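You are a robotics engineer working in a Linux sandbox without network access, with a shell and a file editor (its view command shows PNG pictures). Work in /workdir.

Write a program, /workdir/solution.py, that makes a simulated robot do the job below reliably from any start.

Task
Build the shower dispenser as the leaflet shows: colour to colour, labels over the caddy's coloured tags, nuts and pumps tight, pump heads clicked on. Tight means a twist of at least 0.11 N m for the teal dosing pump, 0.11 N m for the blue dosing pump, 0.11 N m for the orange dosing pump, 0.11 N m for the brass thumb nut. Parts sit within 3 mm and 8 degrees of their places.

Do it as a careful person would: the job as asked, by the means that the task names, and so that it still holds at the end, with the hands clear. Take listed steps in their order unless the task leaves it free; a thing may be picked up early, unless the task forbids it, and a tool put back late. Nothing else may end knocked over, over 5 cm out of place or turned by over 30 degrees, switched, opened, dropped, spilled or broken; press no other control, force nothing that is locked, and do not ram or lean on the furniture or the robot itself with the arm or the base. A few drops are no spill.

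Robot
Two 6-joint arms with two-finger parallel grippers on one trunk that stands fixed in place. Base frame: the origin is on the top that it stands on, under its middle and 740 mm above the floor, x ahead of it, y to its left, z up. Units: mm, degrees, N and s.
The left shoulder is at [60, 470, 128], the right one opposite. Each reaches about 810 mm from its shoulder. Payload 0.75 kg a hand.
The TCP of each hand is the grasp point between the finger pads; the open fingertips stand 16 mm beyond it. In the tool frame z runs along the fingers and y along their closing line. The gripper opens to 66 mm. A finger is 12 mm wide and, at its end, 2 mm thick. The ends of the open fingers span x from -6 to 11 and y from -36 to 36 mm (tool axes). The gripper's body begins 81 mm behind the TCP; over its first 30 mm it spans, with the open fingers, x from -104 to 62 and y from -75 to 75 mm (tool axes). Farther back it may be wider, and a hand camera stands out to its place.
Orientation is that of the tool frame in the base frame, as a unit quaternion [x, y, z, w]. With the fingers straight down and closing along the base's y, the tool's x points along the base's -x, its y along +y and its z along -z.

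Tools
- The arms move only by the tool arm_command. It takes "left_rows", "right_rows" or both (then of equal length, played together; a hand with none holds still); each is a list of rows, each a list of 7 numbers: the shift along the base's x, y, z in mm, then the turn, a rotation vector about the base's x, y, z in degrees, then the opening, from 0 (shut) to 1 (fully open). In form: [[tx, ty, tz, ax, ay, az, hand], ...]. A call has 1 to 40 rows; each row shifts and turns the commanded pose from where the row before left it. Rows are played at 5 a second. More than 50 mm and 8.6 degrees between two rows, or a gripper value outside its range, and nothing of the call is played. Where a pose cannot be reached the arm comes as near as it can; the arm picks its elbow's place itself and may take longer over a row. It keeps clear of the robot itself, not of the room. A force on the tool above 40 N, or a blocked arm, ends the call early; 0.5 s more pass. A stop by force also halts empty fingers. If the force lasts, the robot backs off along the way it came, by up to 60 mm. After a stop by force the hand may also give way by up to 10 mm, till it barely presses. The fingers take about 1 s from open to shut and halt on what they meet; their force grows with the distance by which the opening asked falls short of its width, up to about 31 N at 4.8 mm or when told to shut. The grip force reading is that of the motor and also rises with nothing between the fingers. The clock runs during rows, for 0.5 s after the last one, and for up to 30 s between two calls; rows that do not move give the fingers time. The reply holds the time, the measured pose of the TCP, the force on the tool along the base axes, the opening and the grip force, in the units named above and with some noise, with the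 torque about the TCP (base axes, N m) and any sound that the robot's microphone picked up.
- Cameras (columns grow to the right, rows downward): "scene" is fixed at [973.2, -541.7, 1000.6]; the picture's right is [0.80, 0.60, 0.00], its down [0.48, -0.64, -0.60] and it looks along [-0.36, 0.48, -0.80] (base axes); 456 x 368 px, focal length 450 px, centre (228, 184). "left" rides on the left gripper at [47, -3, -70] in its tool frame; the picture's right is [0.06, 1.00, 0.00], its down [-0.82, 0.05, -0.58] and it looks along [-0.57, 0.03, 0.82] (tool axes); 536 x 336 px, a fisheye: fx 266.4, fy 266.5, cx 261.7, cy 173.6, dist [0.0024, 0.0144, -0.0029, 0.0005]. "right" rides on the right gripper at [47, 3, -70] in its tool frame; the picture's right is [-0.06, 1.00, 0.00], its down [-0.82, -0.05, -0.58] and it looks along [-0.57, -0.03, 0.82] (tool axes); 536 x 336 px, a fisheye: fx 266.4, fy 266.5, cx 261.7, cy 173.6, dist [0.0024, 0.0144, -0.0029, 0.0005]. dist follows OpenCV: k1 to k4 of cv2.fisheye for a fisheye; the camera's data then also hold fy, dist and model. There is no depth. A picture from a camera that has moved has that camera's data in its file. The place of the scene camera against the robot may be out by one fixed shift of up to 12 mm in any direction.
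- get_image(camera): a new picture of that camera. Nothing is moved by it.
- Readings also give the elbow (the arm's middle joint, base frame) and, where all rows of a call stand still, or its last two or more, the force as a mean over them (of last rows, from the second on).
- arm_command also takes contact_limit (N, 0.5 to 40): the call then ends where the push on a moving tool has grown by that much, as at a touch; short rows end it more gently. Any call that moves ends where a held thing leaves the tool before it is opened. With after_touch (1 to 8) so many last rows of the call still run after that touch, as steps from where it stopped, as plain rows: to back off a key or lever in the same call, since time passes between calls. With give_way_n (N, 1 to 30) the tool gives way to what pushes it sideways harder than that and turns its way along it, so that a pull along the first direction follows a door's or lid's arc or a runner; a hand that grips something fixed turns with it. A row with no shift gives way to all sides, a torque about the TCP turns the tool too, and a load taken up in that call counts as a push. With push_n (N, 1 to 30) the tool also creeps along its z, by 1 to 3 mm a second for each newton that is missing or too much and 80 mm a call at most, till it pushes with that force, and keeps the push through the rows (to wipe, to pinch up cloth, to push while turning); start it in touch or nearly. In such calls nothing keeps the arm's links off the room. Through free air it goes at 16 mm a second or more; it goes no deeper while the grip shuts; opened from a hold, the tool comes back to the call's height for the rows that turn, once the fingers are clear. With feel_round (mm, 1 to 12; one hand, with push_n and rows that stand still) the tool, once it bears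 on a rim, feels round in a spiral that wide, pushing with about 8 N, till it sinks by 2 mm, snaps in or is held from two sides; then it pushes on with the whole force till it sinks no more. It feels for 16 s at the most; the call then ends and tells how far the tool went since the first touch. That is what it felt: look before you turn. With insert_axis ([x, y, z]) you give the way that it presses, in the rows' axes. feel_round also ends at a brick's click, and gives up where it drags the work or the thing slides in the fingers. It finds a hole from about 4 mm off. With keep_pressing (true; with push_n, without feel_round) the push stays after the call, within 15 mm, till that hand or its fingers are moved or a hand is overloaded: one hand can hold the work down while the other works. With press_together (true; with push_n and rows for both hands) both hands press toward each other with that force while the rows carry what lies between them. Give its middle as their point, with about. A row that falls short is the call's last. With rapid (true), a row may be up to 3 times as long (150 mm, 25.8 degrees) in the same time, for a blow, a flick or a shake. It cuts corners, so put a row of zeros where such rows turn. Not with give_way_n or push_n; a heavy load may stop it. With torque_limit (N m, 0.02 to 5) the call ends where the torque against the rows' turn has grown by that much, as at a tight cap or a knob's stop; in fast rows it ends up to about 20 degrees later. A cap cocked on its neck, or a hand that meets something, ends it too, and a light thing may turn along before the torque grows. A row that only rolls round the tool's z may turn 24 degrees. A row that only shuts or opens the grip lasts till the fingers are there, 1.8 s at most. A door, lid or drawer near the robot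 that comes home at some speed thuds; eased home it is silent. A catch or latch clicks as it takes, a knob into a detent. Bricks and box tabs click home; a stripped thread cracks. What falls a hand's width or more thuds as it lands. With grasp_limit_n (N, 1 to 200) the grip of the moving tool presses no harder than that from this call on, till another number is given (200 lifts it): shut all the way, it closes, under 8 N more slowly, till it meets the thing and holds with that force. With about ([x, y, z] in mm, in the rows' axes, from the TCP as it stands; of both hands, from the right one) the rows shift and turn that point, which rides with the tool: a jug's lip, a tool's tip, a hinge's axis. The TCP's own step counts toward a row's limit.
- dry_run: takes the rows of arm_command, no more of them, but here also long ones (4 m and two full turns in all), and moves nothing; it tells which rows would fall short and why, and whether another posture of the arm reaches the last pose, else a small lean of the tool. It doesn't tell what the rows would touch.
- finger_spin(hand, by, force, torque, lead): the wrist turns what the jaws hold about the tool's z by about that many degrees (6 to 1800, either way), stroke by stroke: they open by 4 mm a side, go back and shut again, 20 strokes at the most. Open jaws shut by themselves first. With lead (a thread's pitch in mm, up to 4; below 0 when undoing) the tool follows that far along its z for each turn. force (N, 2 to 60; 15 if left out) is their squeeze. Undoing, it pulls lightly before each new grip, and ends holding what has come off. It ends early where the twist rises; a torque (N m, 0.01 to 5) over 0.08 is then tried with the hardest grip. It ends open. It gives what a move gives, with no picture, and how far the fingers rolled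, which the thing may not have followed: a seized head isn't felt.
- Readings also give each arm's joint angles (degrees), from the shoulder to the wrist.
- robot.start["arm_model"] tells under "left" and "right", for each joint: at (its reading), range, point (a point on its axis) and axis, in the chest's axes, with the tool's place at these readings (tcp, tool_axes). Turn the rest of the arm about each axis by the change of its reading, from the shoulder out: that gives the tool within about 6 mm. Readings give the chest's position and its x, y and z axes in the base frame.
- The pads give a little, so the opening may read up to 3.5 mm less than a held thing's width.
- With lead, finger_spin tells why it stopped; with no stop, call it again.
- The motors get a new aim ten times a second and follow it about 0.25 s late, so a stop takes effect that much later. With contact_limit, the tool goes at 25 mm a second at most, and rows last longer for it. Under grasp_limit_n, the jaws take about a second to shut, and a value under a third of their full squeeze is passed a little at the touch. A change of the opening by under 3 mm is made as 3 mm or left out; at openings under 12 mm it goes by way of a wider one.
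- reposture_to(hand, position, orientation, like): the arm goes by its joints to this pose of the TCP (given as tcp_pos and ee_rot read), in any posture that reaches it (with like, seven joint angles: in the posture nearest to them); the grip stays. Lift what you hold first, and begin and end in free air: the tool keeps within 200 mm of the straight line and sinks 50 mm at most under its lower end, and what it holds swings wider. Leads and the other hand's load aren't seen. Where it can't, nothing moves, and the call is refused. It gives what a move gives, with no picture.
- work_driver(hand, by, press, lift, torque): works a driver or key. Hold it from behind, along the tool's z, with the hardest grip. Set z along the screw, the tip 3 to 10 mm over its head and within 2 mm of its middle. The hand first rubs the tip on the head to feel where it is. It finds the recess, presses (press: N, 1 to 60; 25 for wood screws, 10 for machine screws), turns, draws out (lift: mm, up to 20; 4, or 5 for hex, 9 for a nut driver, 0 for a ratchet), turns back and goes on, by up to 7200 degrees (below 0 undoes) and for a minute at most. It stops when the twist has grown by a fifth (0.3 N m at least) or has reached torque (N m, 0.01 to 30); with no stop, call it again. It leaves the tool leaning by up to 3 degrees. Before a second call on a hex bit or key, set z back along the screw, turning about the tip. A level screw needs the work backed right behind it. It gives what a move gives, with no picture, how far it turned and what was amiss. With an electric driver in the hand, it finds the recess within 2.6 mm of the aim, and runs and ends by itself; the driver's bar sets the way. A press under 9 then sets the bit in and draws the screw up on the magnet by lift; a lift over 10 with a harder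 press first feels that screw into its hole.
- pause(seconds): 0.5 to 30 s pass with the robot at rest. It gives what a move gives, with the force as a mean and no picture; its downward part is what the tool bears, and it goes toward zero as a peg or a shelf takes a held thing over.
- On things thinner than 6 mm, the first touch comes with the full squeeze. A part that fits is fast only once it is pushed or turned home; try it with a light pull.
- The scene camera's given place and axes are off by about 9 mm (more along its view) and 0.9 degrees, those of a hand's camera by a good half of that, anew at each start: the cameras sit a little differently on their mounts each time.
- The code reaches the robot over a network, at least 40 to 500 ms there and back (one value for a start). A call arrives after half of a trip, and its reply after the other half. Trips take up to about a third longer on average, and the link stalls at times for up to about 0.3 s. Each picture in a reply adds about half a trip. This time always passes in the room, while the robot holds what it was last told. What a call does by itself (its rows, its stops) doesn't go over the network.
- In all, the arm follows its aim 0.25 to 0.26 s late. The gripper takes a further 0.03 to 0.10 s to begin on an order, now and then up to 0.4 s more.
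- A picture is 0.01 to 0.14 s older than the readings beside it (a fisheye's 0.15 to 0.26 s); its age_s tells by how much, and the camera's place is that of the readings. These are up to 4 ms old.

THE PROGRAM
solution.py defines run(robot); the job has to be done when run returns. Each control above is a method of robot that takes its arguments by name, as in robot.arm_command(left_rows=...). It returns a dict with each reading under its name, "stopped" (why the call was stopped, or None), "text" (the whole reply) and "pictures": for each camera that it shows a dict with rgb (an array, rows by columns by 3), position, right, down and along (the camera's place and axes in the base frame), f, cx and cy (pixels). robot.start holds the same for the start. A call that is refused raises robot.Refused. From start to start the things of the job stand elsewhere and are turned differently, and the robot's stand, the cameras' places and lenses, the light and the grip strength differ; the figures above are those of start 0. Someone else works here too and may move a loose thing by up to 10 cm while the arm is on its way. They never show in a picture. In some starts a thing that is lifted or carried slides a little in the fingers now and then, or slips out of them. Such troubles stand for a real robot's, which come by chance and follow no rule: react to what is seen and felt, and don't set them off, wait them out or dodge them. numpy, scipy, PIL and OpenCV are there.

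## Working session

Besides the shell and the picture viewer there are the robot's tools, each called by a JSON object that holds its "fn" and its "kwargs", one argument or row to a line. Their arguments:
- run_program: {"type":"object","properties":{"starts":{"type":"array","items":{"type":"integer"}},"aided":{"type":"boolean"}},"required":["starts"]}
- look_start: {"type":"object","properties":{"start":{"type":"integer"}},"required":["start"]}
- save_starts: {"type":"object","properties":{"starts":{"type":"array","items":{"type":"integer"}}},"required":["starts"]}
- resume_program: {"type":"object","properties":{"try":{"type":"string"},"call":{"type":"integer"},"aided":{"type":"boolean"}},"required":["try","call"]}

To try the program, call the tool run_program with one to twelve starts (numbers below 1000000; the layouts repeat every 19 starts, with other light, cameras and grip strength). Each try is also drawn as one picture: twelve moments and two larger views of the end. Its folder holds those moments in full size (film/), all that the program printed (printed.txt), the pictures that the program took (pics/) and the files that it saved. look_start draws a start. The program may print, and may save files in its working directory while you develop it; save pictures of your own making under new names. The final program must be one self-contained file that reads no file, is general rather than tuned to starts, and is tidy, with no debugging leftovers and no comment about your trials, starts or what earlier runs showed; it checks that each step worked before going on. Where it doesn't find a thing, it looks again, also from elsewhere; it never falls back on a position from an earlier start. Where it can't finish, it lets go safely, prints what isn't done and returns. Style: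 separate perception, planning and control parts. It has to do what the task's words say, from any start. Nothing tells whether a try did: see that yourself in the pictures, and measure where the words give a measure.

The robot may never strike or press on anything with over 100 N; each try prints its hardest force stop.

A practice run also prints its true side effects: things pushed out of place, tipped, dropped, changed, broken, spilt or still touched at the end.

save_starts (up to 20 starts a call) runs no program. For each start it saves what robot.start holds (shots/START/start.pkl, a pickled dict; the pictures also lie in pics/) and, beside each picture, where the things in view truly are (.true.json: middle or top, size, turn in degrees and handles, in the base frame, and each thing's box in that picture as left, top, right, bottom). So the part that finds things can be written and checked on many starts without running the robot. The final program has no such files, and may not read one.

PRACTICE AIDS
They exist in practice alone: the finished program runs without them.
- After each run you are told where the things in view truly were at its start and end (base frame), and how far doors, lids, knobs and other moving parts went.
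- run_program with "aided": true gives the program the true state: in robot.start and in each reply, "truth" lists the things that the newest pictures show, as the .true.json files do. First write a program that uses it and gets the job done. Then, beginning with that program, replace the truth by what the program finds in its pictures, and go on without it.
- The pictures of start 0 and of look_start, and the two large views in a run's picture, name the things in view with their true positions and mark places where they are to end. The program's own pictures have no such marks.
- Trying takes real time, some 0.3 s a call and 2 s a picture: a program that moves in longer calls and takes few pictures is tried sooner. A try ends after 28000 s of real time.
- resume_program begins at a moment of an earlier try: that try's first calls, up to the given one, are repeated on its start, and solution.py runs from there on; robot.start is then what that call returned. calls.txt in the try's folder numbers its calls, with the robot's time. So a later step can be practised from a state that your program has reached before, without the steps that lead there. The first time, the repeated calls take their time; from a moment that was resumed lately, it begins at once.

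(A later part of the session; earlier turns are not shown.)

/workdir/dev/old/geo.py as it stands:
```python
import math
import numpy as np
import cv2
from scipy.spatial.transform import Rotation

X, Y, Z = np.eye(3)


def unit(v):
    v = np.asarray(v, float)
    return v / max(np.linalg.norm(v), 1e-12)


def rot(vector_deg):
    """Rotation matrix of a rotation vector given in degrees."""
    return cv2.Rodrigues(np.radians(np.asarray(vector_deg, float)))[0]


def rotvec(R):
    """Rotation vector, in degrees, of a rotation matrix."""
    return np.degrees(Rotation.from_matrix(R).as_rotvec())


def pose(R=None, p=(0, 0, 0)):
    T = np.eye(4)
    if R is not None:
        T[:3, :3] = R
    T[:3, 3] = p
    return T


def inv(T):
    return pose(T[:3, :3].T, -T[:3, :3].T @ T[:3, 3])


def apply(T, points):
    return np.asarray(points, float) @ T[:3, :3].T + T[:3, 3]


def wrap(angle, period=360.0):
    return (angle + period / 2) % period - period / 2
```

```bash
cd /workdir/dev; wc -l *.py; cat mk.sh build.py; cat m_id.py; cat control.py
```

```text
     8 build.py
    20 cache1.py
   103 calib.py
    72 cam0.py
   203 camera.py
   117 control.py
    20 crop.py
    40 devlib.py
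    43 e1.py
    72 e2.py
    91 e3.py
    61 explore_lib.py
   344 eyes.py
    12 f1.py
    11 f2.py
    17 f3.py
    13 f4.py
    17 f5.py
    24 f6.py
     7 f7.py
    20 fake.py
   129 geo.py
   203 grasp.py
   206 job.py
    79 kin.py
    31 m1.py
    68 m2.py
    33 m3.py
    25 m4.py
    10 m5.py
    11 m_a.py
    14 m_id.py
     7 m_survey.py
    76 meas.py
   125 plan.py
    69 room.py
    99 shapes.py
    88 shapes0.py
    11 sheet.py
    46 spy.py
    16 t1.py
    15 t2.py
    27 t3.py
    46 t4.py
    29 t5.py
    35 t6.py
    23 t7.py
    12 t8.py
    12 ta1.py
    26 ta2.py
    11 ta3.py
     8 tb1.py
     9 tb2.py
    11 tb3.py
     8 tb4.py
    19 tg1.py
    12 tg2.py
    21 tg3.py
   222 things.py
    57 things0.py
    17 tj1.py
    12 tp1.py
    11 tp2.py
    10 tp3.py
     8 tp4.py
    16 tp5.py
    14 tp6.py
    15 truthlib.py
    12 ts1.py
    10 ts2.py
    13 tw1.py
  3402 total
#!/bin/bash
cd /workdir/dev && python build.py geo.py kin.py shapes.py things.py room.py camera.py calib.py eyes.py plan.py grasp.py control.py job.py "$@" && python -m py_compile /workdir/solution.py
import re, sys
out = []
for f in sys.argv[1:]:
    src = open('/workdir/dev/' + f).read()
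    names = [g[:-3] for g in sys.argv[1:]]
    src = '\n'.join(l for l in src.split('\n') if not re.match(r'from (%s) import \*' % '|'.join(names), l))
    out.append(src.strip('\n'))
open('/workdir/solution.py', 'w').write('\n\n\n'.join(out) + '\n')
from spy import *
def run(robot):
    j=begin(robot); a=j.arms[1]; j.rise_and_park(); L=[]
    a.follow([np.array([45,20,60,12,78,100.]),np.array([45,36,46,12,80,100.])])
    base=a.q.copy(); c=base.copy()
    def go(dq,tag,rows=1):
        nonlocal c
        st=step_between(fk('right',c),fk('right',c+dq)); c=c+dq
        a.play([st/rows]*rows+[np.zeros(6)]); L.append((tag,c-base,a.q-base,np.delete(j.robot.calls[-1][2]['right_joint angles'],2)-base,a.force))
    for k in range(4): go(np.zeros(6),'rest')
    for jn,st,n in ((0,.1,12),(1,.15,14),(2,.15,12),(3,.1,8),(4,.1,8),(5,.1,8)):
        for sg,m in ((1,n),(-1,n+4),(1,4)):
            for k in range(m): go(np.eye(6)[jn]*st*sg,f'j{jn}')
    pickle.dump(L,open('id.pkl','wb'))
from grasp import *
# ======================================================================================
# Control
# ======================================================================================


class Arm:
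    """Moves one arm to true poses. A joint comes to rest short of its aim by its friction, and sags under weight,
    so the aim is led by that much; slack is where in its band of friction each joint stands now."""

    FRICTION = np.array([0.33, 0.78, 0.5, 0.15, 0.15, 0.35])
    SAG = np.array([0.0, 0.18, 0.15, 0.7, 0.9, 0.0])
    LEAST_STEP = np.array([0.25, 0.25, 0.25, 0.0, 0.0, 0.0])

    def __init__(self, robot, side):
        self.robot, self.side = robot, side
        self.model = ArmModel(side, inv(self.read(robot.start)) @ View(robot.start["pictures"][side]).given)
        self.slack, self.opening = np.zeros(6), FULL_OPENING
        self.load = self.grip = None

    def read(self, reply):
        side = self.side
        T = pose(Rotation.from_quat(reply[f"{side}_ee_rot"]).as_matrix(), reply[f"{side}_tcp_pos"])
        self.q = joints_near(side, T, np.delete(reply[f"{side}_joint angles"], 2))
        self.width, self.force = reply[f"{side}_gripper_width"], np.array(reply[f"{side}_force"])
        return T

    def tool(self):
        return self.model.tool(self.q)

    def aim(self, q, slack):
        return fk(self.side, q - self.SAG * weight_torques(self.side, q) + slack)

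    def play(self, steps, **options):
        """Plays steps of the commanded pose, and returns why they were stopped, if so."""
        rows = []
        for step in steps:
            pieces = math.ceil(max(length(step[:3]) / 49, length(step[3:]) / 8.5, 1))
            rows += [[*(step / pieces).tolist(), self.opening / FULL_OPENING]] * pieces
        for first in range(0, len(rows), 40):
            reply = self.robot.arm_command(**{f"{self.side}_rows": rows[first:first + 40]}, **options)
            self.read(reply)
            if reply["stopped"]:
                return reply["stopped"]
        return None

    def paced(self, way, pace):
        """Joint angles, row by row, along a way; no row is longer than pace, and the ends are eased."""
        dense = [self.q]
        for q in way:
            dense += list(np.linspace(dense[-1], q, 2 + int(np.abs(q - dense[-1]).max() / 3))[1:])
        steps = [step_between(fk(self.side, a), fk(self.side, b)) for a, b in zip(dense, dense[1:])]
        effort = np.cumsum([0] + [max(length(s[:3]) / pace, length(s[3:]) / min(pace, 7.5), 1e-6) for s in steps])
        marks = np.cumsum([1.0] if effort[-1] < 0.4 else [0.6] + [1.0] * int(effort[-1]) + [0.5, 0.2])
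        return np.array([np.interp(marks / marks[-1] * effort[-1], effort, joint) for joint in np.array(dense).T]).T

    def follow(self, way, pace=40.0, touch=None):
        """Goes through joint waypoints. With touch (N), it stops at such a push and tells whether it did."""
        aims, slack, last, run = [self.aim(self.q, self.slack)], self.slack, self.q, np.zeros(6)
        for k, q in enumerate(self.paced(way, pace)):
            move = q - last
            run = np.where(move * run < 0, 0, run) + move
            slack = np.where(np.abs(run) > 0.02, np.sign(run) * self.FRICTION, slack)
            aims += [self.aim(last, (self.slack + 3 * slack) / 4)] * (k == 0) + [self.aim(q, slack)]
            last = q
        steps = [step_between(a, b) for a, b in zip(aims, aims[1:])] + [np.zeros(6)]
        stopped = self.play(steps, **({"contact_limit": touch} if touch else {}))
        self.slack = np.clip(slack + last - self.q, np.where(run > 0.6, self.FRICTION - 0.1, -self.FRICTION),
                             np.where(run < -0.6, 0.1 - self.FRICTION, self.FRICTION))
        if stopped:
            self.slack = np.zeros(6)
            if not touch:
                raise Setback(f"the {self.side} arm was stopped: {stopped}")
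        return bool(stopped)

    def line(self, *poses, pace=15.0, touch=None):
        """Moves the tool along straight lines through true poses."""
        way, last = [], self.tool()
        for T in poses:
            step = step_between(last, T)
            count = 1 + int(max(length(step[:3]) / 12, length(step[3:]) / 4))
            way += [self.model.joints_for(stepped(last, step * (k + 1) / count)) for k in range(count)]
            last = T
        if any(q is None for q in way):
            raise Setback(f"the {self.side} arm cannot reach along that line")
        return self.follow(way, pace, touch)

    def settle(self, T, point=(0, 0, 0), tolerance=0.5):
        """Brings a point of the tool over the place that it has in the pose T. The large joints cannot take very
        small steps, so the wrist makes up for those."""
        goal = self.model.joints_for(T)
        if goal is None:
            raise Setback(f"the {self.side} arm cannot reach that pose")
        for _ in range(5):
            now = self.tool()
            miss, turn = apply(T, point) - apply(now, point), step_between(now, T)[3:]
            if length(miss[:2]) < tolerance and abs(miss[2]) < 2.5 and abs(turn[2]) < tolerance and length(turn) < 1.3:
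                break
            steep = length(miss) > 2.5 or length(turn) > 1.3
            q = np.where(np.abs(goal - self.q) > (self.LEAST_STEP if steep else 1.6 * self.LEAST_STEP), goal, self.q)
            then = self.model.tool(q)
            left = np.r_[(apply(T, point) - apply(then, point))[:2], step_between(then, T)[5]]
            J = jacobian(self.side, q, point)[[0, 1, 5], 3:]
            q[3:] += np.linalg.solve(J.T @ J + 0.03 * np.eye(3), J.T @ left)
            self.follow([q], 8.0)

    def set_fingers(self, opening, **options):
        self.opening = float(np.clip(opening, 0, FULL_OPENING))
        stopped = self.play([np.zeros(6)] * 2, **options)
        if stopped:
            self.slack = np.zeros(6)

    def spin(self, angle, **options):
        reply = self.robot.finger_spin(hand=self.side, by=angle, **options)
        self.read(reply)
        self.opening, self.slack = self.width, np.zeros(6)
        return reply
```

```bash
cd /workdir/dev; cat geo.py kin.py
```

```text
import collections
import copy
import functools
import itertools
import math
import time

import cv2
import numpy as np
from scipy.spatial.transform import Rotation


class Setback(Exception):
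    """A step did not go as planned."""


# ======================================================================================
# Geometry (mm, degrees; a pose is a 4 x 4 matrix)
# ======================================================================================

X, Y, Z = np.eye(3)


def length(v):
    return float(np.linalg.norm(v))


def unit(v):
    return np.asarray(v, float) / max(length(v), 1e-12)


def wrap(angle, period=360.0):
    return (angle + period / 2) % period - period / 2


def azimuth(v):
    return math.degrees(math.atan2(v[1], v[0]))


def angle_between(a, b):
    return math.degrees(math.atan2(length(np.cross(a, b)), float(np.dot(a, b))))


def rot(vector):
    return cv2.Rodrigues(np.radians(np.asarray(vector, float)))[0]


def rotvec(R):
    return np.degrees(Rotation.from_matrix(R).as_rotvec())


def rx(a):
    c, s = math.cos(math.radians(a)), math.sin(math.radians(a))
    return np.array([[1, 0, 0], [0, c, -s], [0, s, c]])


def ry(a):
    c, s = math.cos(math.radians(a)), math.sin(math.radians(a))
    return np.array([[c, 0, s], [0, 1, 0], [-s, 0, c]])


def rz(a):
    c, s = math.cos(math.radians(a)), math.sin(math.radians(a))
    return np.array([[c, -s, 0], [s, c, 0], [0, 0, 1]])


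def pose(R=None, p=(0, 0, 0)):
    T = np.eye(4)
    if R is not None:
        T[:3, :3] = R
    T[:3, 3] = p
    return T


def inv(T):
    return pose(T[:3, :3].T, -T[:3, :3].T @ T[:3, 3])


def apply(T, points):
    return np.asarray(points, float) @ T[:3, :3].T + T[:3, 3]


def shifted(T, step):
    return pose(T[:3, :3], T[:3, 3] + step)


def levelled(T):
    """The upright pose on the table that is nearest to T."""
    return pose(rz(azimuth(T[:, 0])), (T[0, 3], T[1, 3], 0))


def upright(T):
    return abs(T[2, 2]) > 0.99


def twist(x):
    """The pose that shifts by x[:3] and turns by x[3:]."""
    return pose(rot(x[3:]), x[:3])


def untwist(T):
    return np.r_[T[:3, 3], rotvec(T[:3, :3])]


def step_between(A, B):
    """Shift and turn, along the base axes, that lead from pose A to pose B."""
    return np.r_[B[:3, 3] - A[:3, 3], rotvec(B[:3, :3] @ A[:3, :3].T)]


def stepped(T, step):
    return pose(rot(step[3:]) @ T[:3, :3], T[:3, 3] + step[:3])


def grid(reach, step):
    """Symmetric values from -reach to reach, no more than step apart."""
    n = int(math.ceil(reach / step))
    return np.linspace(-reach, reach, 2 * n + 1)


def spread_about(frame, sigma):
    """Covariance of a twist, where the twists along and about the axes of a frame have these spreads."""
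    R, p = frame[:3, :3], frame[:3, 3]
    root = np.block([[R, np.radians(np.cross(p, R.T)).T], [np.zeros((3, 3)), R]]) * sigma
    return root @ root.T


def precision(sigma):
    """Inverse covariance, from a covariance or from six spreads."""
    return np.linalg.inv(sigma) if np.ndim(sigma) == 2 else np.diag(1 / np.square(sigma))
from geo import *
# ======================================================================================
# Kinematics
# ======================================================================================

SIDES = ("left", "right")
SIGN = {"left": -1.0, "right": 1.0}
SHOULDER = {"left": np.array([60.0, 470.0, 128.0]), "right": np.array([60.0, -470.0, 128.0])}
UPPER_ARM = np.array([59.5, 0.0, 300.0])
FOREARM, HAND = 300.0, 199.8
JOINT_LOW = np.array([-150.0, -90.0, 17.0, -125.0, 9.0, -173.0])
JOINT_HIGH = np.array([150.0, 69.0, 160.0, 125.0, 122.0, 173.0])
FULL_OPENING = 66.0


def chain(side, q):
    """Tool pose, joint axes and a point on each axis, for six joint angles."""
    s, shoulder = SIGN[side], SHOULDER[side]
    turret = rz(s * q[0])
    elbow = shoulder + turret @ ry(q[1]) @ UPPER_ARM
    forearm = turret @ ry(q[1] + q[2])
    wrist = elbow + FOREARM * forearm[:, 2]
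    fork = forearm @ rz(s * q[3])
    R = fork @ ry(q[4]) @ rz(s * q[5])
    axes = np.array([s * Z, turret[:, 1], turret[:, 1], s * forearm[:, 2], fork[:, 1], s * R[:, 2]])
    return pose(R, wrist + HAND * R[:, 2]), axes, np.array([shoulder, shoulder, elbow, wrist, wrist, wrist])


def fk(side, q):
    return chain(side, q)[0]


def jacobian(side, q, point=(0, 0, 0)):
    """Shift of a point on the tool (mm) and turn of the tool (degrees) for each degree of each joint."""
    T, axes, points = chain(side, q)
    return np.vstack([np.radians(np.cross(axes, apply(T, point) - points)).T, axes.T])


def weight_torques(side, q):
    """Torque (N m) that the arm's own weight puts on each joint."""
    T, axes, points = chain(side, q)
    masses = [(points[1:3].mean(0), 0.8, 2), (points[2:4].mean(0), 0.75, 3), (apply(T, (-10, 0, -120)), 0.9, 6)]
    torques = np.zeros(6)
    for centre, mass, joints in masses:
        lever = (centre - points[:joints]) / 1000
        torques[:joints] += 9.81 * mass * (lever[:, 0] * axes[:joints, 1] - lever[:, 1] * axes[:joints, 0])
    return torques


def ik(side, T):
    """Joint angles for a tool pose, or a stack of them, with the elbow up and the wrist not flipped; not-a-number
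    where it is out of reach."""
    s = SIGN[side]
    x, y, z = np.moveaxis(T[..., :3, 3] - HAND * T[..., :3, 2] - SHOULDER[side], -1, 0)
    upper, crank = length(UPPER_ARM), math.atan2(UPPER_ARM[0], UPPER_ARM[2])
    c = (x * x + y * y + z * z - upper ** 2 - FOREARM ** 2) / (2 * upper * FOREARM)
    bend = np.arccos(np.where(np.abs(c) > 1, np.nan, c))
    lean = np.arctan2(np.hypot(x, y), z) - np.arctan2(FOREARM * np.sin(bend), upper + FOREARM * c)
    heading, pitch = np.arctan2(y, x)[..., None], (lean + bend)[..., None]
    outward = np.cos(heading) * T[..., 0, :3] + np.sin(heading) * T[..., 1, :3]
    across = np.cos(heading) * T[..., 1, 2:3] - np.sin(heading) * T[..., 0, 2:3]
    under = np.cos(pitch) * outward - np.sin(pitch) * T[..., 2, :3]
    along = np.sin(pitch) * outward + np.cos(pitch) * T[..., 2, :3]
    return np.degrees(np.stack([s * heading[..., 0], lean - crank, bend + crank, s * np.arctan2(across[..., 0], under[..., 2]),
                                np.arccos(along[..., 2].clip(-1, 1)), s * np.arctan2(along[..., 1], -along[..., 0])], -1))


def within_limits(q, margin=0.0):
    return np.all((q > JOINT_LOW + margin) & (q < JOINT_HIGH - margin), axis=-1)


def joints_near(side, T, q):
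    """Joint angles that give the pose T, found from angles close to them."""
    q = np.array(q, float)
    scale = np.array([1, 1, 1, 4, 4, 4.0])
    for _ in range(4):
        J = jacobian(side, q) * scale[:, None]
        q += np.linalg.solve(J.T @ J + 0.003 * np.eye(6), J.T @ (step_between(fk(side, q), T) * scale))
    return q
```

```bash
cd /workdir/dev; cat things.py shapes.py room.py
```

```text
from shapes import *
# The caddy's frame has x along its length and the tags towards -y; labels and nozzles also face their part's -y.

COLOURS = ("teal", "blue", "orange")
SOCKETS, STUDS = (-66.7, 0.0, 66.7), (-118.9, 118.9)
SOCKET_WIDTH, SOCKET_FLOOR, SOCKET_TOP = 55.2, 8.0, 27.3
BAR_SEAT, BAR_TOP, STUD_TOP, NECK_TOP = 110.0, 116.0, 128.0, 130.0
TUBE_LENGTH, STEM_TOP, TRAY_FLOOR = 86.2, 38.4, 4.0
TAG, LABEL = np.array([0, -SOCKET_WIDTH / 2, 17.5]), np.array([0, -24, 55.0])


def caddy_shape(_):
    s, wall = Shape(5), 3.0
    s.prism(rectangle(265.8, 78.6), 0, SOCKET_FLOOR, "grey", foot=False)
    for x in SOCKETS:
        for sign in (-1, 1):
            out = sign * (SOCKET_WIDTH - wall) / 2
            s.prism(rectangle(SOCKET_WIDTH, wall, 0, (x, out)), SOCKET_FLOOR, SOCKET_TOP, None)
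            s.prism(rectangle(wall, SOCKET_WIDTH, 0, (x + out, 0)), SOCKET_FLOOR, SOCKET_TOP, None)
        for size, sign in ((SOCKET_WIDTH, 1), (SOCKET_WIDTH - 2 * wall, -1)):
            corners = rectangle(size, size, 0, (x, 0))
            for a, b in zip(corners, np.roll(corners, -1, 0)):
                face = sign * unit(np.cross(np.r_[b - a, 0], Z))
                s.edge(np.r_[a, SOCKET_TOP], np.r_[b, SOCKET_TOP], Z, face, "dark")
                s.edge(np.r_[a, SOCKET_FLOOR], np.r_[b, SOCKET_FLOOR], face, -Z, "dark")
    for x in STUDS:
        s.lathe([(5.55, SOCKET_FLOOR), (5.55, BAR_SEAT)], "metal", (x, 0), foot=False)
        s.lathe([(2.3, BAR_SEAT), (2.3, STUD_TOP)], "metal", (x, 0), foot=False)
    return s.done()


def bottle_shape(paint):
    s = Shape(4)
    s.loft([(rectangle(44.2, 44.2, 6.7), 0), (rectangle(48, 48, 8.6), 1.9), (rectangle(48, 48, 8.6), 96),
            (rectangle(42.4, 42.4, 8.6), 100)], paint, corner=8.6)
    s.lathe([(12, 100), (12, 122)], paint, foot=False)
    s.ring(at_height(circle(8.5), 122), Z, "dark")
    return s.done()


def bar_shape(paint):
    s = Shape(5)
    s.prism(rectangle(263.5, 44), 0, 6, None)
    s.ring(at_height(rectangle(263.5, 44), 6), Z, paint)
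    for x in SOCKETS:
        s.ring(at_height(circle(13.8, (x, 0), 24), 6), Z, paint, hole=True)
    for x in STUDS:
        s.ring(at_height(circle(4, (x, 0), 12), 6), Z, paint, hole=True)
    return s.done()


def nut_shape(paint):
    s = Shape(2.5)
    s.lathe([(11.4, 0), (12.8, 1.4), (12.8, 14.5), (11.3, 16)], paint)
    return s.done()


def pump_shape(paint):
    s = Shape(3)
    s.lathe([(16.2, 0), (16.2, 17.2), (14.8, 18.6)], paint)
    s.lathe([(5.9, 18.6), (5.9, 29.7)], "white", foot=False)
    s.lathe([(3.4, 29.7), (3.4, STEM_TOP)], "white", foot=False)
    s.lathe([(2.15, -20.9), (6.4, -16.6), (6.4, 0)], "white", foot=False, top=False)
    s.lathe([(2.15, -TUBE_LENGTH), (2.15, -20.9)], "white", top=False)
    return s.done()


def head_shape(paint):
    s = Shape(2.5)
    s.lathe([(11.5, 0), (11.5, 16.3), (9.8, 18)], paint)
    s.prism(rectangle(7.3, 22.7, 0, (0, -20.35)), 11.2, 15.7, paint)
    return s.done()


def tray_shape(depth, rack):
    s, width, rim = Shape(10), 237.0, 4.0
    s.prism(rectangle(width, depth, 10), 0, 12.7, "grey", solid=False)
    s.prism(rectangle(width, depth), 0, TRAY_FLOOR, None)
    for sign in (-1, 1):
        s.prism(rectangle(width, rim, 0, (0, sign * (depth - rim) / 2)), 0, 13, None)
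        s.prism(rectangle(rim, depth, 0, (sign * (width - rim) / 2, 0)), 0, 13, None)
        if rack:
            s.prism(rectangle(rim, 40, 0, (sign * 98, 95)), 0, 93, None)
    if rack:
        s.prism(rectangle(200, 40, 0, (0, 95)), 93, 97, "grey")
    return s.done()


def leaflet_shape(_):
    s, width, foot, top = Shape(12), 427.0, np.array([-93.0, 0.0]), np.array([57.0, 266.0])
    board = np.array([(-width / 2, *foot), (width / 2, *foot), (width / 2, *top), (-width / 2, *top)])
    face = unit(np.cross(board[1] - board[0], board[2] - board[1]))
    for a, b, paint in zip(board, np.roll(board, -1, 0), ("grey", "grey", "white", "grey")):
        s.edge(a, b, face, unit(np.cross(b - a, face)), paint, drawn=True)
    for k in range(14):
        (y, z), back = foot + (top - foot) * k / 14, 100.0
        s.prism(rectangle(width, back - y, 0, (0, (back + y) / 2)), z, z + top[1] / 14, None)
    s.solids = s.solids[::3]
    return s.done()


PAD_MIDDLE = 2.0
FINGER = np.array([
    # z, then from and to along x, then from and to along y, counted from the pad's face
    (15.4, -1.5, 8.6, 0, 1.6), (-25.6, -15.5, 16.7, 3, 20), (-45, -24, 29, 4, 33), (-81, -36, 29, 8, 50)])


@functools.lru_cache(None)
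def finger_shape(opening):
    """The fingers in the tool's frame, with the edges that the hand's own camera sees against the room."""
    s = Shape(3)
    for sign in (-1, 1):
        sections = [(rectangle(x1 - x0, y1 - y0, 0, ((x0 + x1) / 2, sign * (opening + y0 + y1) / 2)), z)
                    for z, x0, x1, y0, y1 in FINGER[::-1]]
        for pair in zip(sections, sections[1:]):
            s.loft(pair, None)
        for a, b, out in (((9, 2.3, 13.8), (16.3, 19.3, -24), 1), ((7.1, 0, 15.4), (0, 0, 15.4), -1),
                          ((-2.1, 0.15, 13.4), (-17.3, 3.74, -35.6), -1)):
            a, b = ((np.array(p) + Y * opening / 2) * (1, sign, 1) for p in (a, b))
            s.edge(a, b, -Z, out * sign * Y, "dark", drawn=True)
    return s.done()


# ======================================================================================
# The things of the job
# ======================================================================================


# A way to lie: the turn from upright, the height of the heart, the period of the outline's heading, and how likely it is.
Rest = collections.namedtuple("Rest", "turn height period odds")
# A place to take a thing: its height and width, the headings of the tool, the lowest place for the fingertips, a cost.
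Grip = collections.namedtuple("Grip", "height width headings lowest cost")


class Kind:
    """What the things of one sort share. The heart is the middle of the main body and bulk its radius; period is the
    turn about z after which a part serves equally well, 0 for a round one."""

    def __init__(self, build, heart, bulk, period, rests, grips=()):
        self.build, self.heart, self.bulk, self.period = build, heart * Z, bulk, period
        self.rests, self.grips = [Rest(*rest) for rest in rests], [Grip(*grip) for grip in grips]


UPRIGHT, LYING, ALL_ROUND = np.eye(3), ry(-90), range(0, 360, 15)
CADDY = Kind(caddy_shape, 20, 40, 180, [(UPRIGHT, 20, 180, 1)], [(22, SOCKET_WIDTH, (0, 180), 11, 0)])
LEAFLET = Kind(leaflet_shape, 130, 90, 360, [(UPRIGHT, 130, 360, 1)])
PARTS_TRAY = Kind(lambda _: tray_shape(266, True), 12, 90, 360, [(UPRIGHT, 12, 360, 1)])
BOTTLE_TRAY = Kind(lambda _: tray_shape(278, False), 12, 90, 180, [(UPRIGHT, 12, 180, 1)])
BOTTLE = Kind(bottle_shape, 55, 26, 360, [(UPRIGHT, 55, 90, 1), (LYING, 24, 360, 0.9)],
              [(115, 24, ALL_ROUND, 102.5, 0), (84, 48, range(0, 360, 90), 60, 6)])
BAR = Kind(bar_shape, 3, 22, 180, [(UPRIGHT, 15, 180, 1), (UPRIGHT, 3, 180, 0.9)],
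           [(3, 44, (0, 180), -5, 0), (5, 44, (0, 180), 1.2, 25)])
NUT = Kind(nut_shape, 8, 12, 0, [(UPRIGHT, 8, 0, 1), (LYING, 12.8, 180, 0.8)], [(10, 25.6, ALL_ROUND, 2.5, 0)])
PUMP = Kind(pump_shape, 9, 15, 0,
            [(ry(-88), 16.5, 360, 1)] + [(ry(tilt - 90), z, 360, 0.9) for tilt, z in ((14, 26), (20, 18), (-10, 17))],
            [(9.5, 32.4, ALL_ROUND, -3, 0), (-13.5, 12.8, ALL_ROUND, -99, 12), (32, 9, ALL_ROUND, -99, 25),
             (-40, 4.3, ALL_ROUND, -99, 25), (-72, 4.3, ALL_ROUND, -99, 32)])
HEAD = Kind(head_shape, 9, 11, 360,
            [(UPRIGHT, 9, 360, 1), (rx(180), 9, 360, 0.8)] + [(LYING @ rz(roll), 11.5, 360, 0.8) for roll in (-14, 194)],
            [(11.5, 23, [side + off for side in (90, 270) for off in range(-30, 31, 15)], 3, 0)])
PART_KINDS = (BOTTLE, BAR, NUT, PUMP, HEAD)


class Thing:
    """A thing, where it was last seen (T) and, once it is fitted, where it sits in the caddy's frame (seat)."""

    def __init__(self, name, kind, paint=None):
        self.name, self.kind, self.paint, self.shape = name, kind, paint, kind.build(paint)
        self.T = self.seat = None

    def heart(self):
        return apply(self.T, self.kind.heart)


class World:
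    def __init__(self):
        self.caddy, self.leaflet = Thing("caddy", CADDY), Thing("leaflet", LEAFLET)
        self.trays = [Thing("parts tray", PARTS_TRAY), Thing("bottle tray", BOTTLE_TRAY)]
        self.bottles = [Thing(f"{c} bottle", BOTTLE, c) for c in COLOURS]
        self.bar = Thing("locking bar", BAR, "metal")
        self.nuts = [Thing(f"{which} nut", NUT, "brass") for which in ("first", "second")]
        self.pumps = [Thing(f"{c} pump", PUMP, c) for c in COLOURS]
        self.heads = [Thing(f"{c} pump head", HEAD, c) for c in COLOURS]
        self.parts = self.bottles + [self.bar] + self.pumps + self.heads + self.nuts
        self.socket = {}

    def things(self, *without):
        every = [self.caddy, self.leaflet] + self.trays + self.parts
        return [t for t in every if t.T is not None and t not in without]

    def placed(self, *without):
        return [(t.shape, t.T) for t in self.things(*without)]

    def fitted(self):
        return [t for t in self.parts if t.seat is not None]

    def assembly(self):
        """The shape of the caddy with all that is fitted to it."""
        whole = Shape(5)
        whole.add(self.caddy.shape, np.zeros(3))
        for part in self.fitted():
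            whole.add(part.shape, part.seat)
        return whole.done()

    def put_caddy(self, T):
        self.caddy.T = T
        for part in self.fitted():
            part.T = T @ pose(p=part.seat)

    def floor(self, point):
        return TRAY_FLOOR * any(np.all(np.abs(apply(inv(t.T), point)[:2]) < t.shape.boxes[0, 3:5])
                                for t in self.trays if t.T is not None)

    def resting(self, kind, rest, point, heading):
        """The pose of a thing that lies in this way with its heart over the point."""
        floor = self.floor((point[0], point[1], 0)) if kind in PART_KINDS else 0.0
        return pose(rz(heading) @ rest.turn, (point[0], point[1], floor + rest.height)) @ pose(p=-kind.heart)

    def taken(self, point, margin):
        """Whether a point lies in the main body of a part that has been found."""
        return any(np.all(np.abs(apply(inv(t.T), point) - t.shape.boxes[0, :3]) < t.shape.boxes[0, 3:6] + margin)
                   for t in self.parts if t.T is not None)
from kin import *
# ======================================================================================
# Shapes of the things
# ======================================================================================


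def circle(radius, centre=(0, 0), sides=32):
    a = np.arange(sides) * 2 * np.pi / sides
    return np.c_[np.cos(a), np.sin(a)] * radius + centre


def rectangle(width, depth, corner=0.0, centre=(0, 0)):
    half = np.array([width, depth]) / 2 - corner
    arc = np.linspace(0, np.pi / 2, 5) if corner else [0.0]
    return np.array([half * sign + corner * np.array([math.cos(a + k * np.pi / 2), math.sin(a + k * np.pi / 2)])
                     for k, sign in enumerate([(1, 1), (-1, 1), (-1, -1), (1, -1)]) for a in arc]) + centre


def at_height(outline, z):
    return np.c_[outline, np.full(len(outline), z)]


class Shape:
    """A rigid thing: sample points on its edges, convex solids that hide what lies behind them, and rounded
    boxes (centre, half sizes, corner radius) to keep clear of."""

    def __init__(self, spacing):
        self.spacing = spacing
        self.solids, self.boxes, self.outlines, self.samples, self.paints = [], [], [], [], []

    def edge(self, a, b, first, second, paint, drawn=False):
        """An edge between two faces. It shows where it is an outline, or, if drawn, wherever the first face does."""
        a, b = np.asarray(a, float), np.asarray(b, float)
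        count = max(1, int(length(b - a) / self.spacing + 0.43))
        for s in (np.arange(count) + 0.5) / count:
            self.samples.append(np.r_[a + s * (b - a), unit(b - a), first, second, drawn])
            self.paints.append(paint)

    def ring(self, corners, face, paint, hole=False):
        """A closed edge drawn on a face, anticlockwise seen from outside; the paint is inside it, or round a hole."""
        for a, b in zip(corners, np.roll(corners, -1, 0)):
            self.edge(a, b, face, unit(np.cross(b - a, face)) * (-1 if hole else 1), paint, True)

    def loft(self, sections, paint, foot=True, top=True, corner=0.0, solid=True):
        """A convex body through (outline, height) sections. Without foot or top, that rim is left out."""
        rings = [at_height(outline, z) for outline, z in sections]
        n = len(rings[0])
        bands = [[unit(np.cross(lo[(i + 1) % n] - lo[i], hi[i] - lo[i])) for i in range(n)]
                 for lo, hi in zip(rings, rings[1:])]
        planes = [np.r_[-Z, -rings[0][0, 2]], np.r_[Z, rings[-1][0, 2]]]
        for band, lo in zip(bands, rings):
            planes += [np.r_[band[i], band[i] @ lo[i]] for i in range(0, n, 2 if n > 20 else 1)]
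        low, high = np.vstack(rings).min(0), np.vstack(rings).max(0)
        if solid:
            self.solids.append((np.array(planes), (low + high) / 2, length(high - low) / 2))
            self.boxes.append(np.r_[(low + high) / 2, (high - low) / 2, corner])
            self.outlines.append(np.vstack(rings))
        faces = [[-Z] * n] + bands + [[Z] * n]
        for k, i in itertools.product(range(len(rings)), range(n if paint else 0)):
            if (foot or k > 0) and (top or k < len(rings) - 1):
                self.edge(rings[k][i], rings[k][(i + 1) % n], faces[k][i], faces[k + 1][i], paint)
            if k:
                self.edge(rings[k - 1][i], rings[k][i], faces[k][i - 1], faces[k][i], paint)

    def prism(self, outline, z0, z1, paint, **options):
        self.loft([(outline, z0), (outline, z1)], paint, **options)

    def lathe(self, profile, paint, centre=(0, 0), **options):
        widest = max(r for r, _ in profile)
        sides = 32 if widest > 6 else 16
        self.loft([(circle(r, centre, sides), z) for r, z in profile], paint, corner=widest, **options)

    def add(self, other, offset):
        self.samples += [row + np.r_[offset, np.zeros(10)] for row in other.samples]
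        self.paints += list(other.paints)
        self.solids += [(np.c_[planes[:, :3], planes[:, 3] + planes[:, :3] @ offset], centre + offset, radius)
                        for planes, centre, radius in other.solids]

    def done(self):
        samples = np.array(self.samples).reshape(-1, 13)
        self.points, self.tangents, self.first, self.second = (samples[:, k:k + 3] for k in (0, 3, 6, 9))
        self.drawn, self.paints, self.boxes = samples[:, 12] > 0, np.array(self.paints), np.array(self.boxes)
        self.middle = (self.points.min(0) + self.points.max(0)) / 2
        self.radius = np.linalg.norm(self.points - self.middle, axis=1).max()
        return self

    def hides(self, eye, points, shrink=0.4):
        """Which of the points cannot be seen from the eye (both in this shape's frame)."""
        hidden = np.zeros(len(points), bool)
        rays = points - eye
        squares = (rays ** 2).sum(1)
        for planes, centre, radius in self.solids:
            along = np.clip(rays @ (centre - eye) / squares, 0, 1)
            near = np.flatnonzero(((eye + along[:, None] * rays - centre) ** 2).sum(1) < radius ** 2)
            if len(near):
                rate = rays[near] @ planes[:, :3].T
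                cut = (planes[:, 3] - shrink - planes[:, :3] @ eye) / np.where(np.abs(rate) < 1e-9, 1e-9, rate)
                hidden[near] |= np.where(rate < 0, cut, 0).max(1) < np.where(rate >= 0, cut, 1).min(1).clip(max=1)
        return hidden
from things import *
# ======================================================================================
# Clearance
# ======================================================================================

BODY = np.array(
    [(x, y, -103, 22) for x in (-23, 23) for y in (-53, -27, 0, 27, 53)]
    + [(x, y, -84, 3) for x in (-42, 0, 42) for y in (-72, -36, 36, 72)]
    + [(47, 0, -76, 18), (42, 0, -105, 22), (0, 0, -145, 45), (0, 0, -200, 48), (-55, 0, -103, 22)]
    + [(-82, y, z, 22) for y in (-6, 6) for z in (-103, -120)] + [(-100, y, -85, 4) for y in (-21, 21)], float)


@functools.lru_cache(None)
def finger_spheres(opening):
    """Small spheres (centre and radius, tool frame) over the surface of the fingers."""
    spheres = []
    for z in (15.5, 10, 4, -4, -14, -26, -40, -55, -70):
        x0, x1, y0, y1 = (np.interp(-z, -FINGER[:, 0], FINGER[:, k]) for k in (1, 2, 3, 4))
        radius = np.interp(z, (-70, 0, 16), (4, 1, 0.5))
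        spheres += [(x, sign * (opening / 2 + y), z, radius) for sign in (-1, 1) for x in np.linspace(x0 - 1, x1 + 1, 3)
                    for y in (y0 + radius, y1)]
    return np.array(spheres)


@functools.lru_cache(None)
def shape_spheres(shape):
    _, first = np.unique(np.round(shape.points / 9), axis=0, return_index=True)
    return np.c_[shape.points[first], np.ones(len(first))]


def moved(T, spheres):
    return np.c_[apply(T, spheres[:, :3]), spheres[:, 3]]


class Room:
    """The table and some placed shapes, to keep clear of."""

    FAR = 25.0

    def __init__(self, placed, table=0.0):
        boxes = np.vstack([shape.boxes for shape, _ in placed])
        self.axes = np.vstack([np.tile(T[:3, :3], (len(shape.boxes), 1, 1)) for shape, T in placed])
        self.centres = np.vstack([apply(T, shape.boxes[:, :3]) for shape, T in placed])
        self.half, self.corner, self.table = boxes[:, 3:6], boxes[:, 6:], table

    def distances(self, points, near=slice(None)):
        """Distance of each point (columns) from each box (rows)."""
        out = np.abs((points - self.centres[near, None]) @ self.axes[near]) - self.half[near, None]
        corner = self.corner[near]
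        a, b = out[..., 0] + corner, out[..., 1] + corner
        flat = np.hypot(np.maximum(a, 0), np.maximum(b, 0)) + np.minimum(np.maximum(a, b), 0) - corner
        return np.hypot(np.maximum(flat, 0), np.maximum(out[..., 2], 0)) + np.minimum(np.maximum(flat, out[..., 2]), 0)

    def gap(self, spheres):
        points, radii = spheres[:, :3], spheres[:, 3]
        middle = points.mean(0)
        near = self.distances(middle[None])[:, 0] < (np.linalg.norm(points - middle, axis=1) + radii).max() + self.FAR
        least = min(self.FAR, (points[:, 2] - radii).min() - self.table)
        return min(least, (self.distances(points, near) - radii).min()) if near.any() else least

    def hand_gap(self, T, opening):
        return min(self.gap(moved(T, finger_spheres(round(opening)))), self.gap(moved(T, BODY)) - 3)

    def arm_gap(self, side, q, T, opening):
        """Clearance of the hand and the forearm, from the room and from each other."""
        elbow, wrist = chain(side, q)[2][2:4]
        forearm = np.c_[np.linspace(wrist, elbow, 7), np.full(7, 42.0)]
        block = np.linalg.norm(forearm[1:, :3] - apply(T, (-82, 0, -120)), axis=1).min() - 60
        return min(self.hand_gap(T, opening), self.gap(forearm), block)
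```

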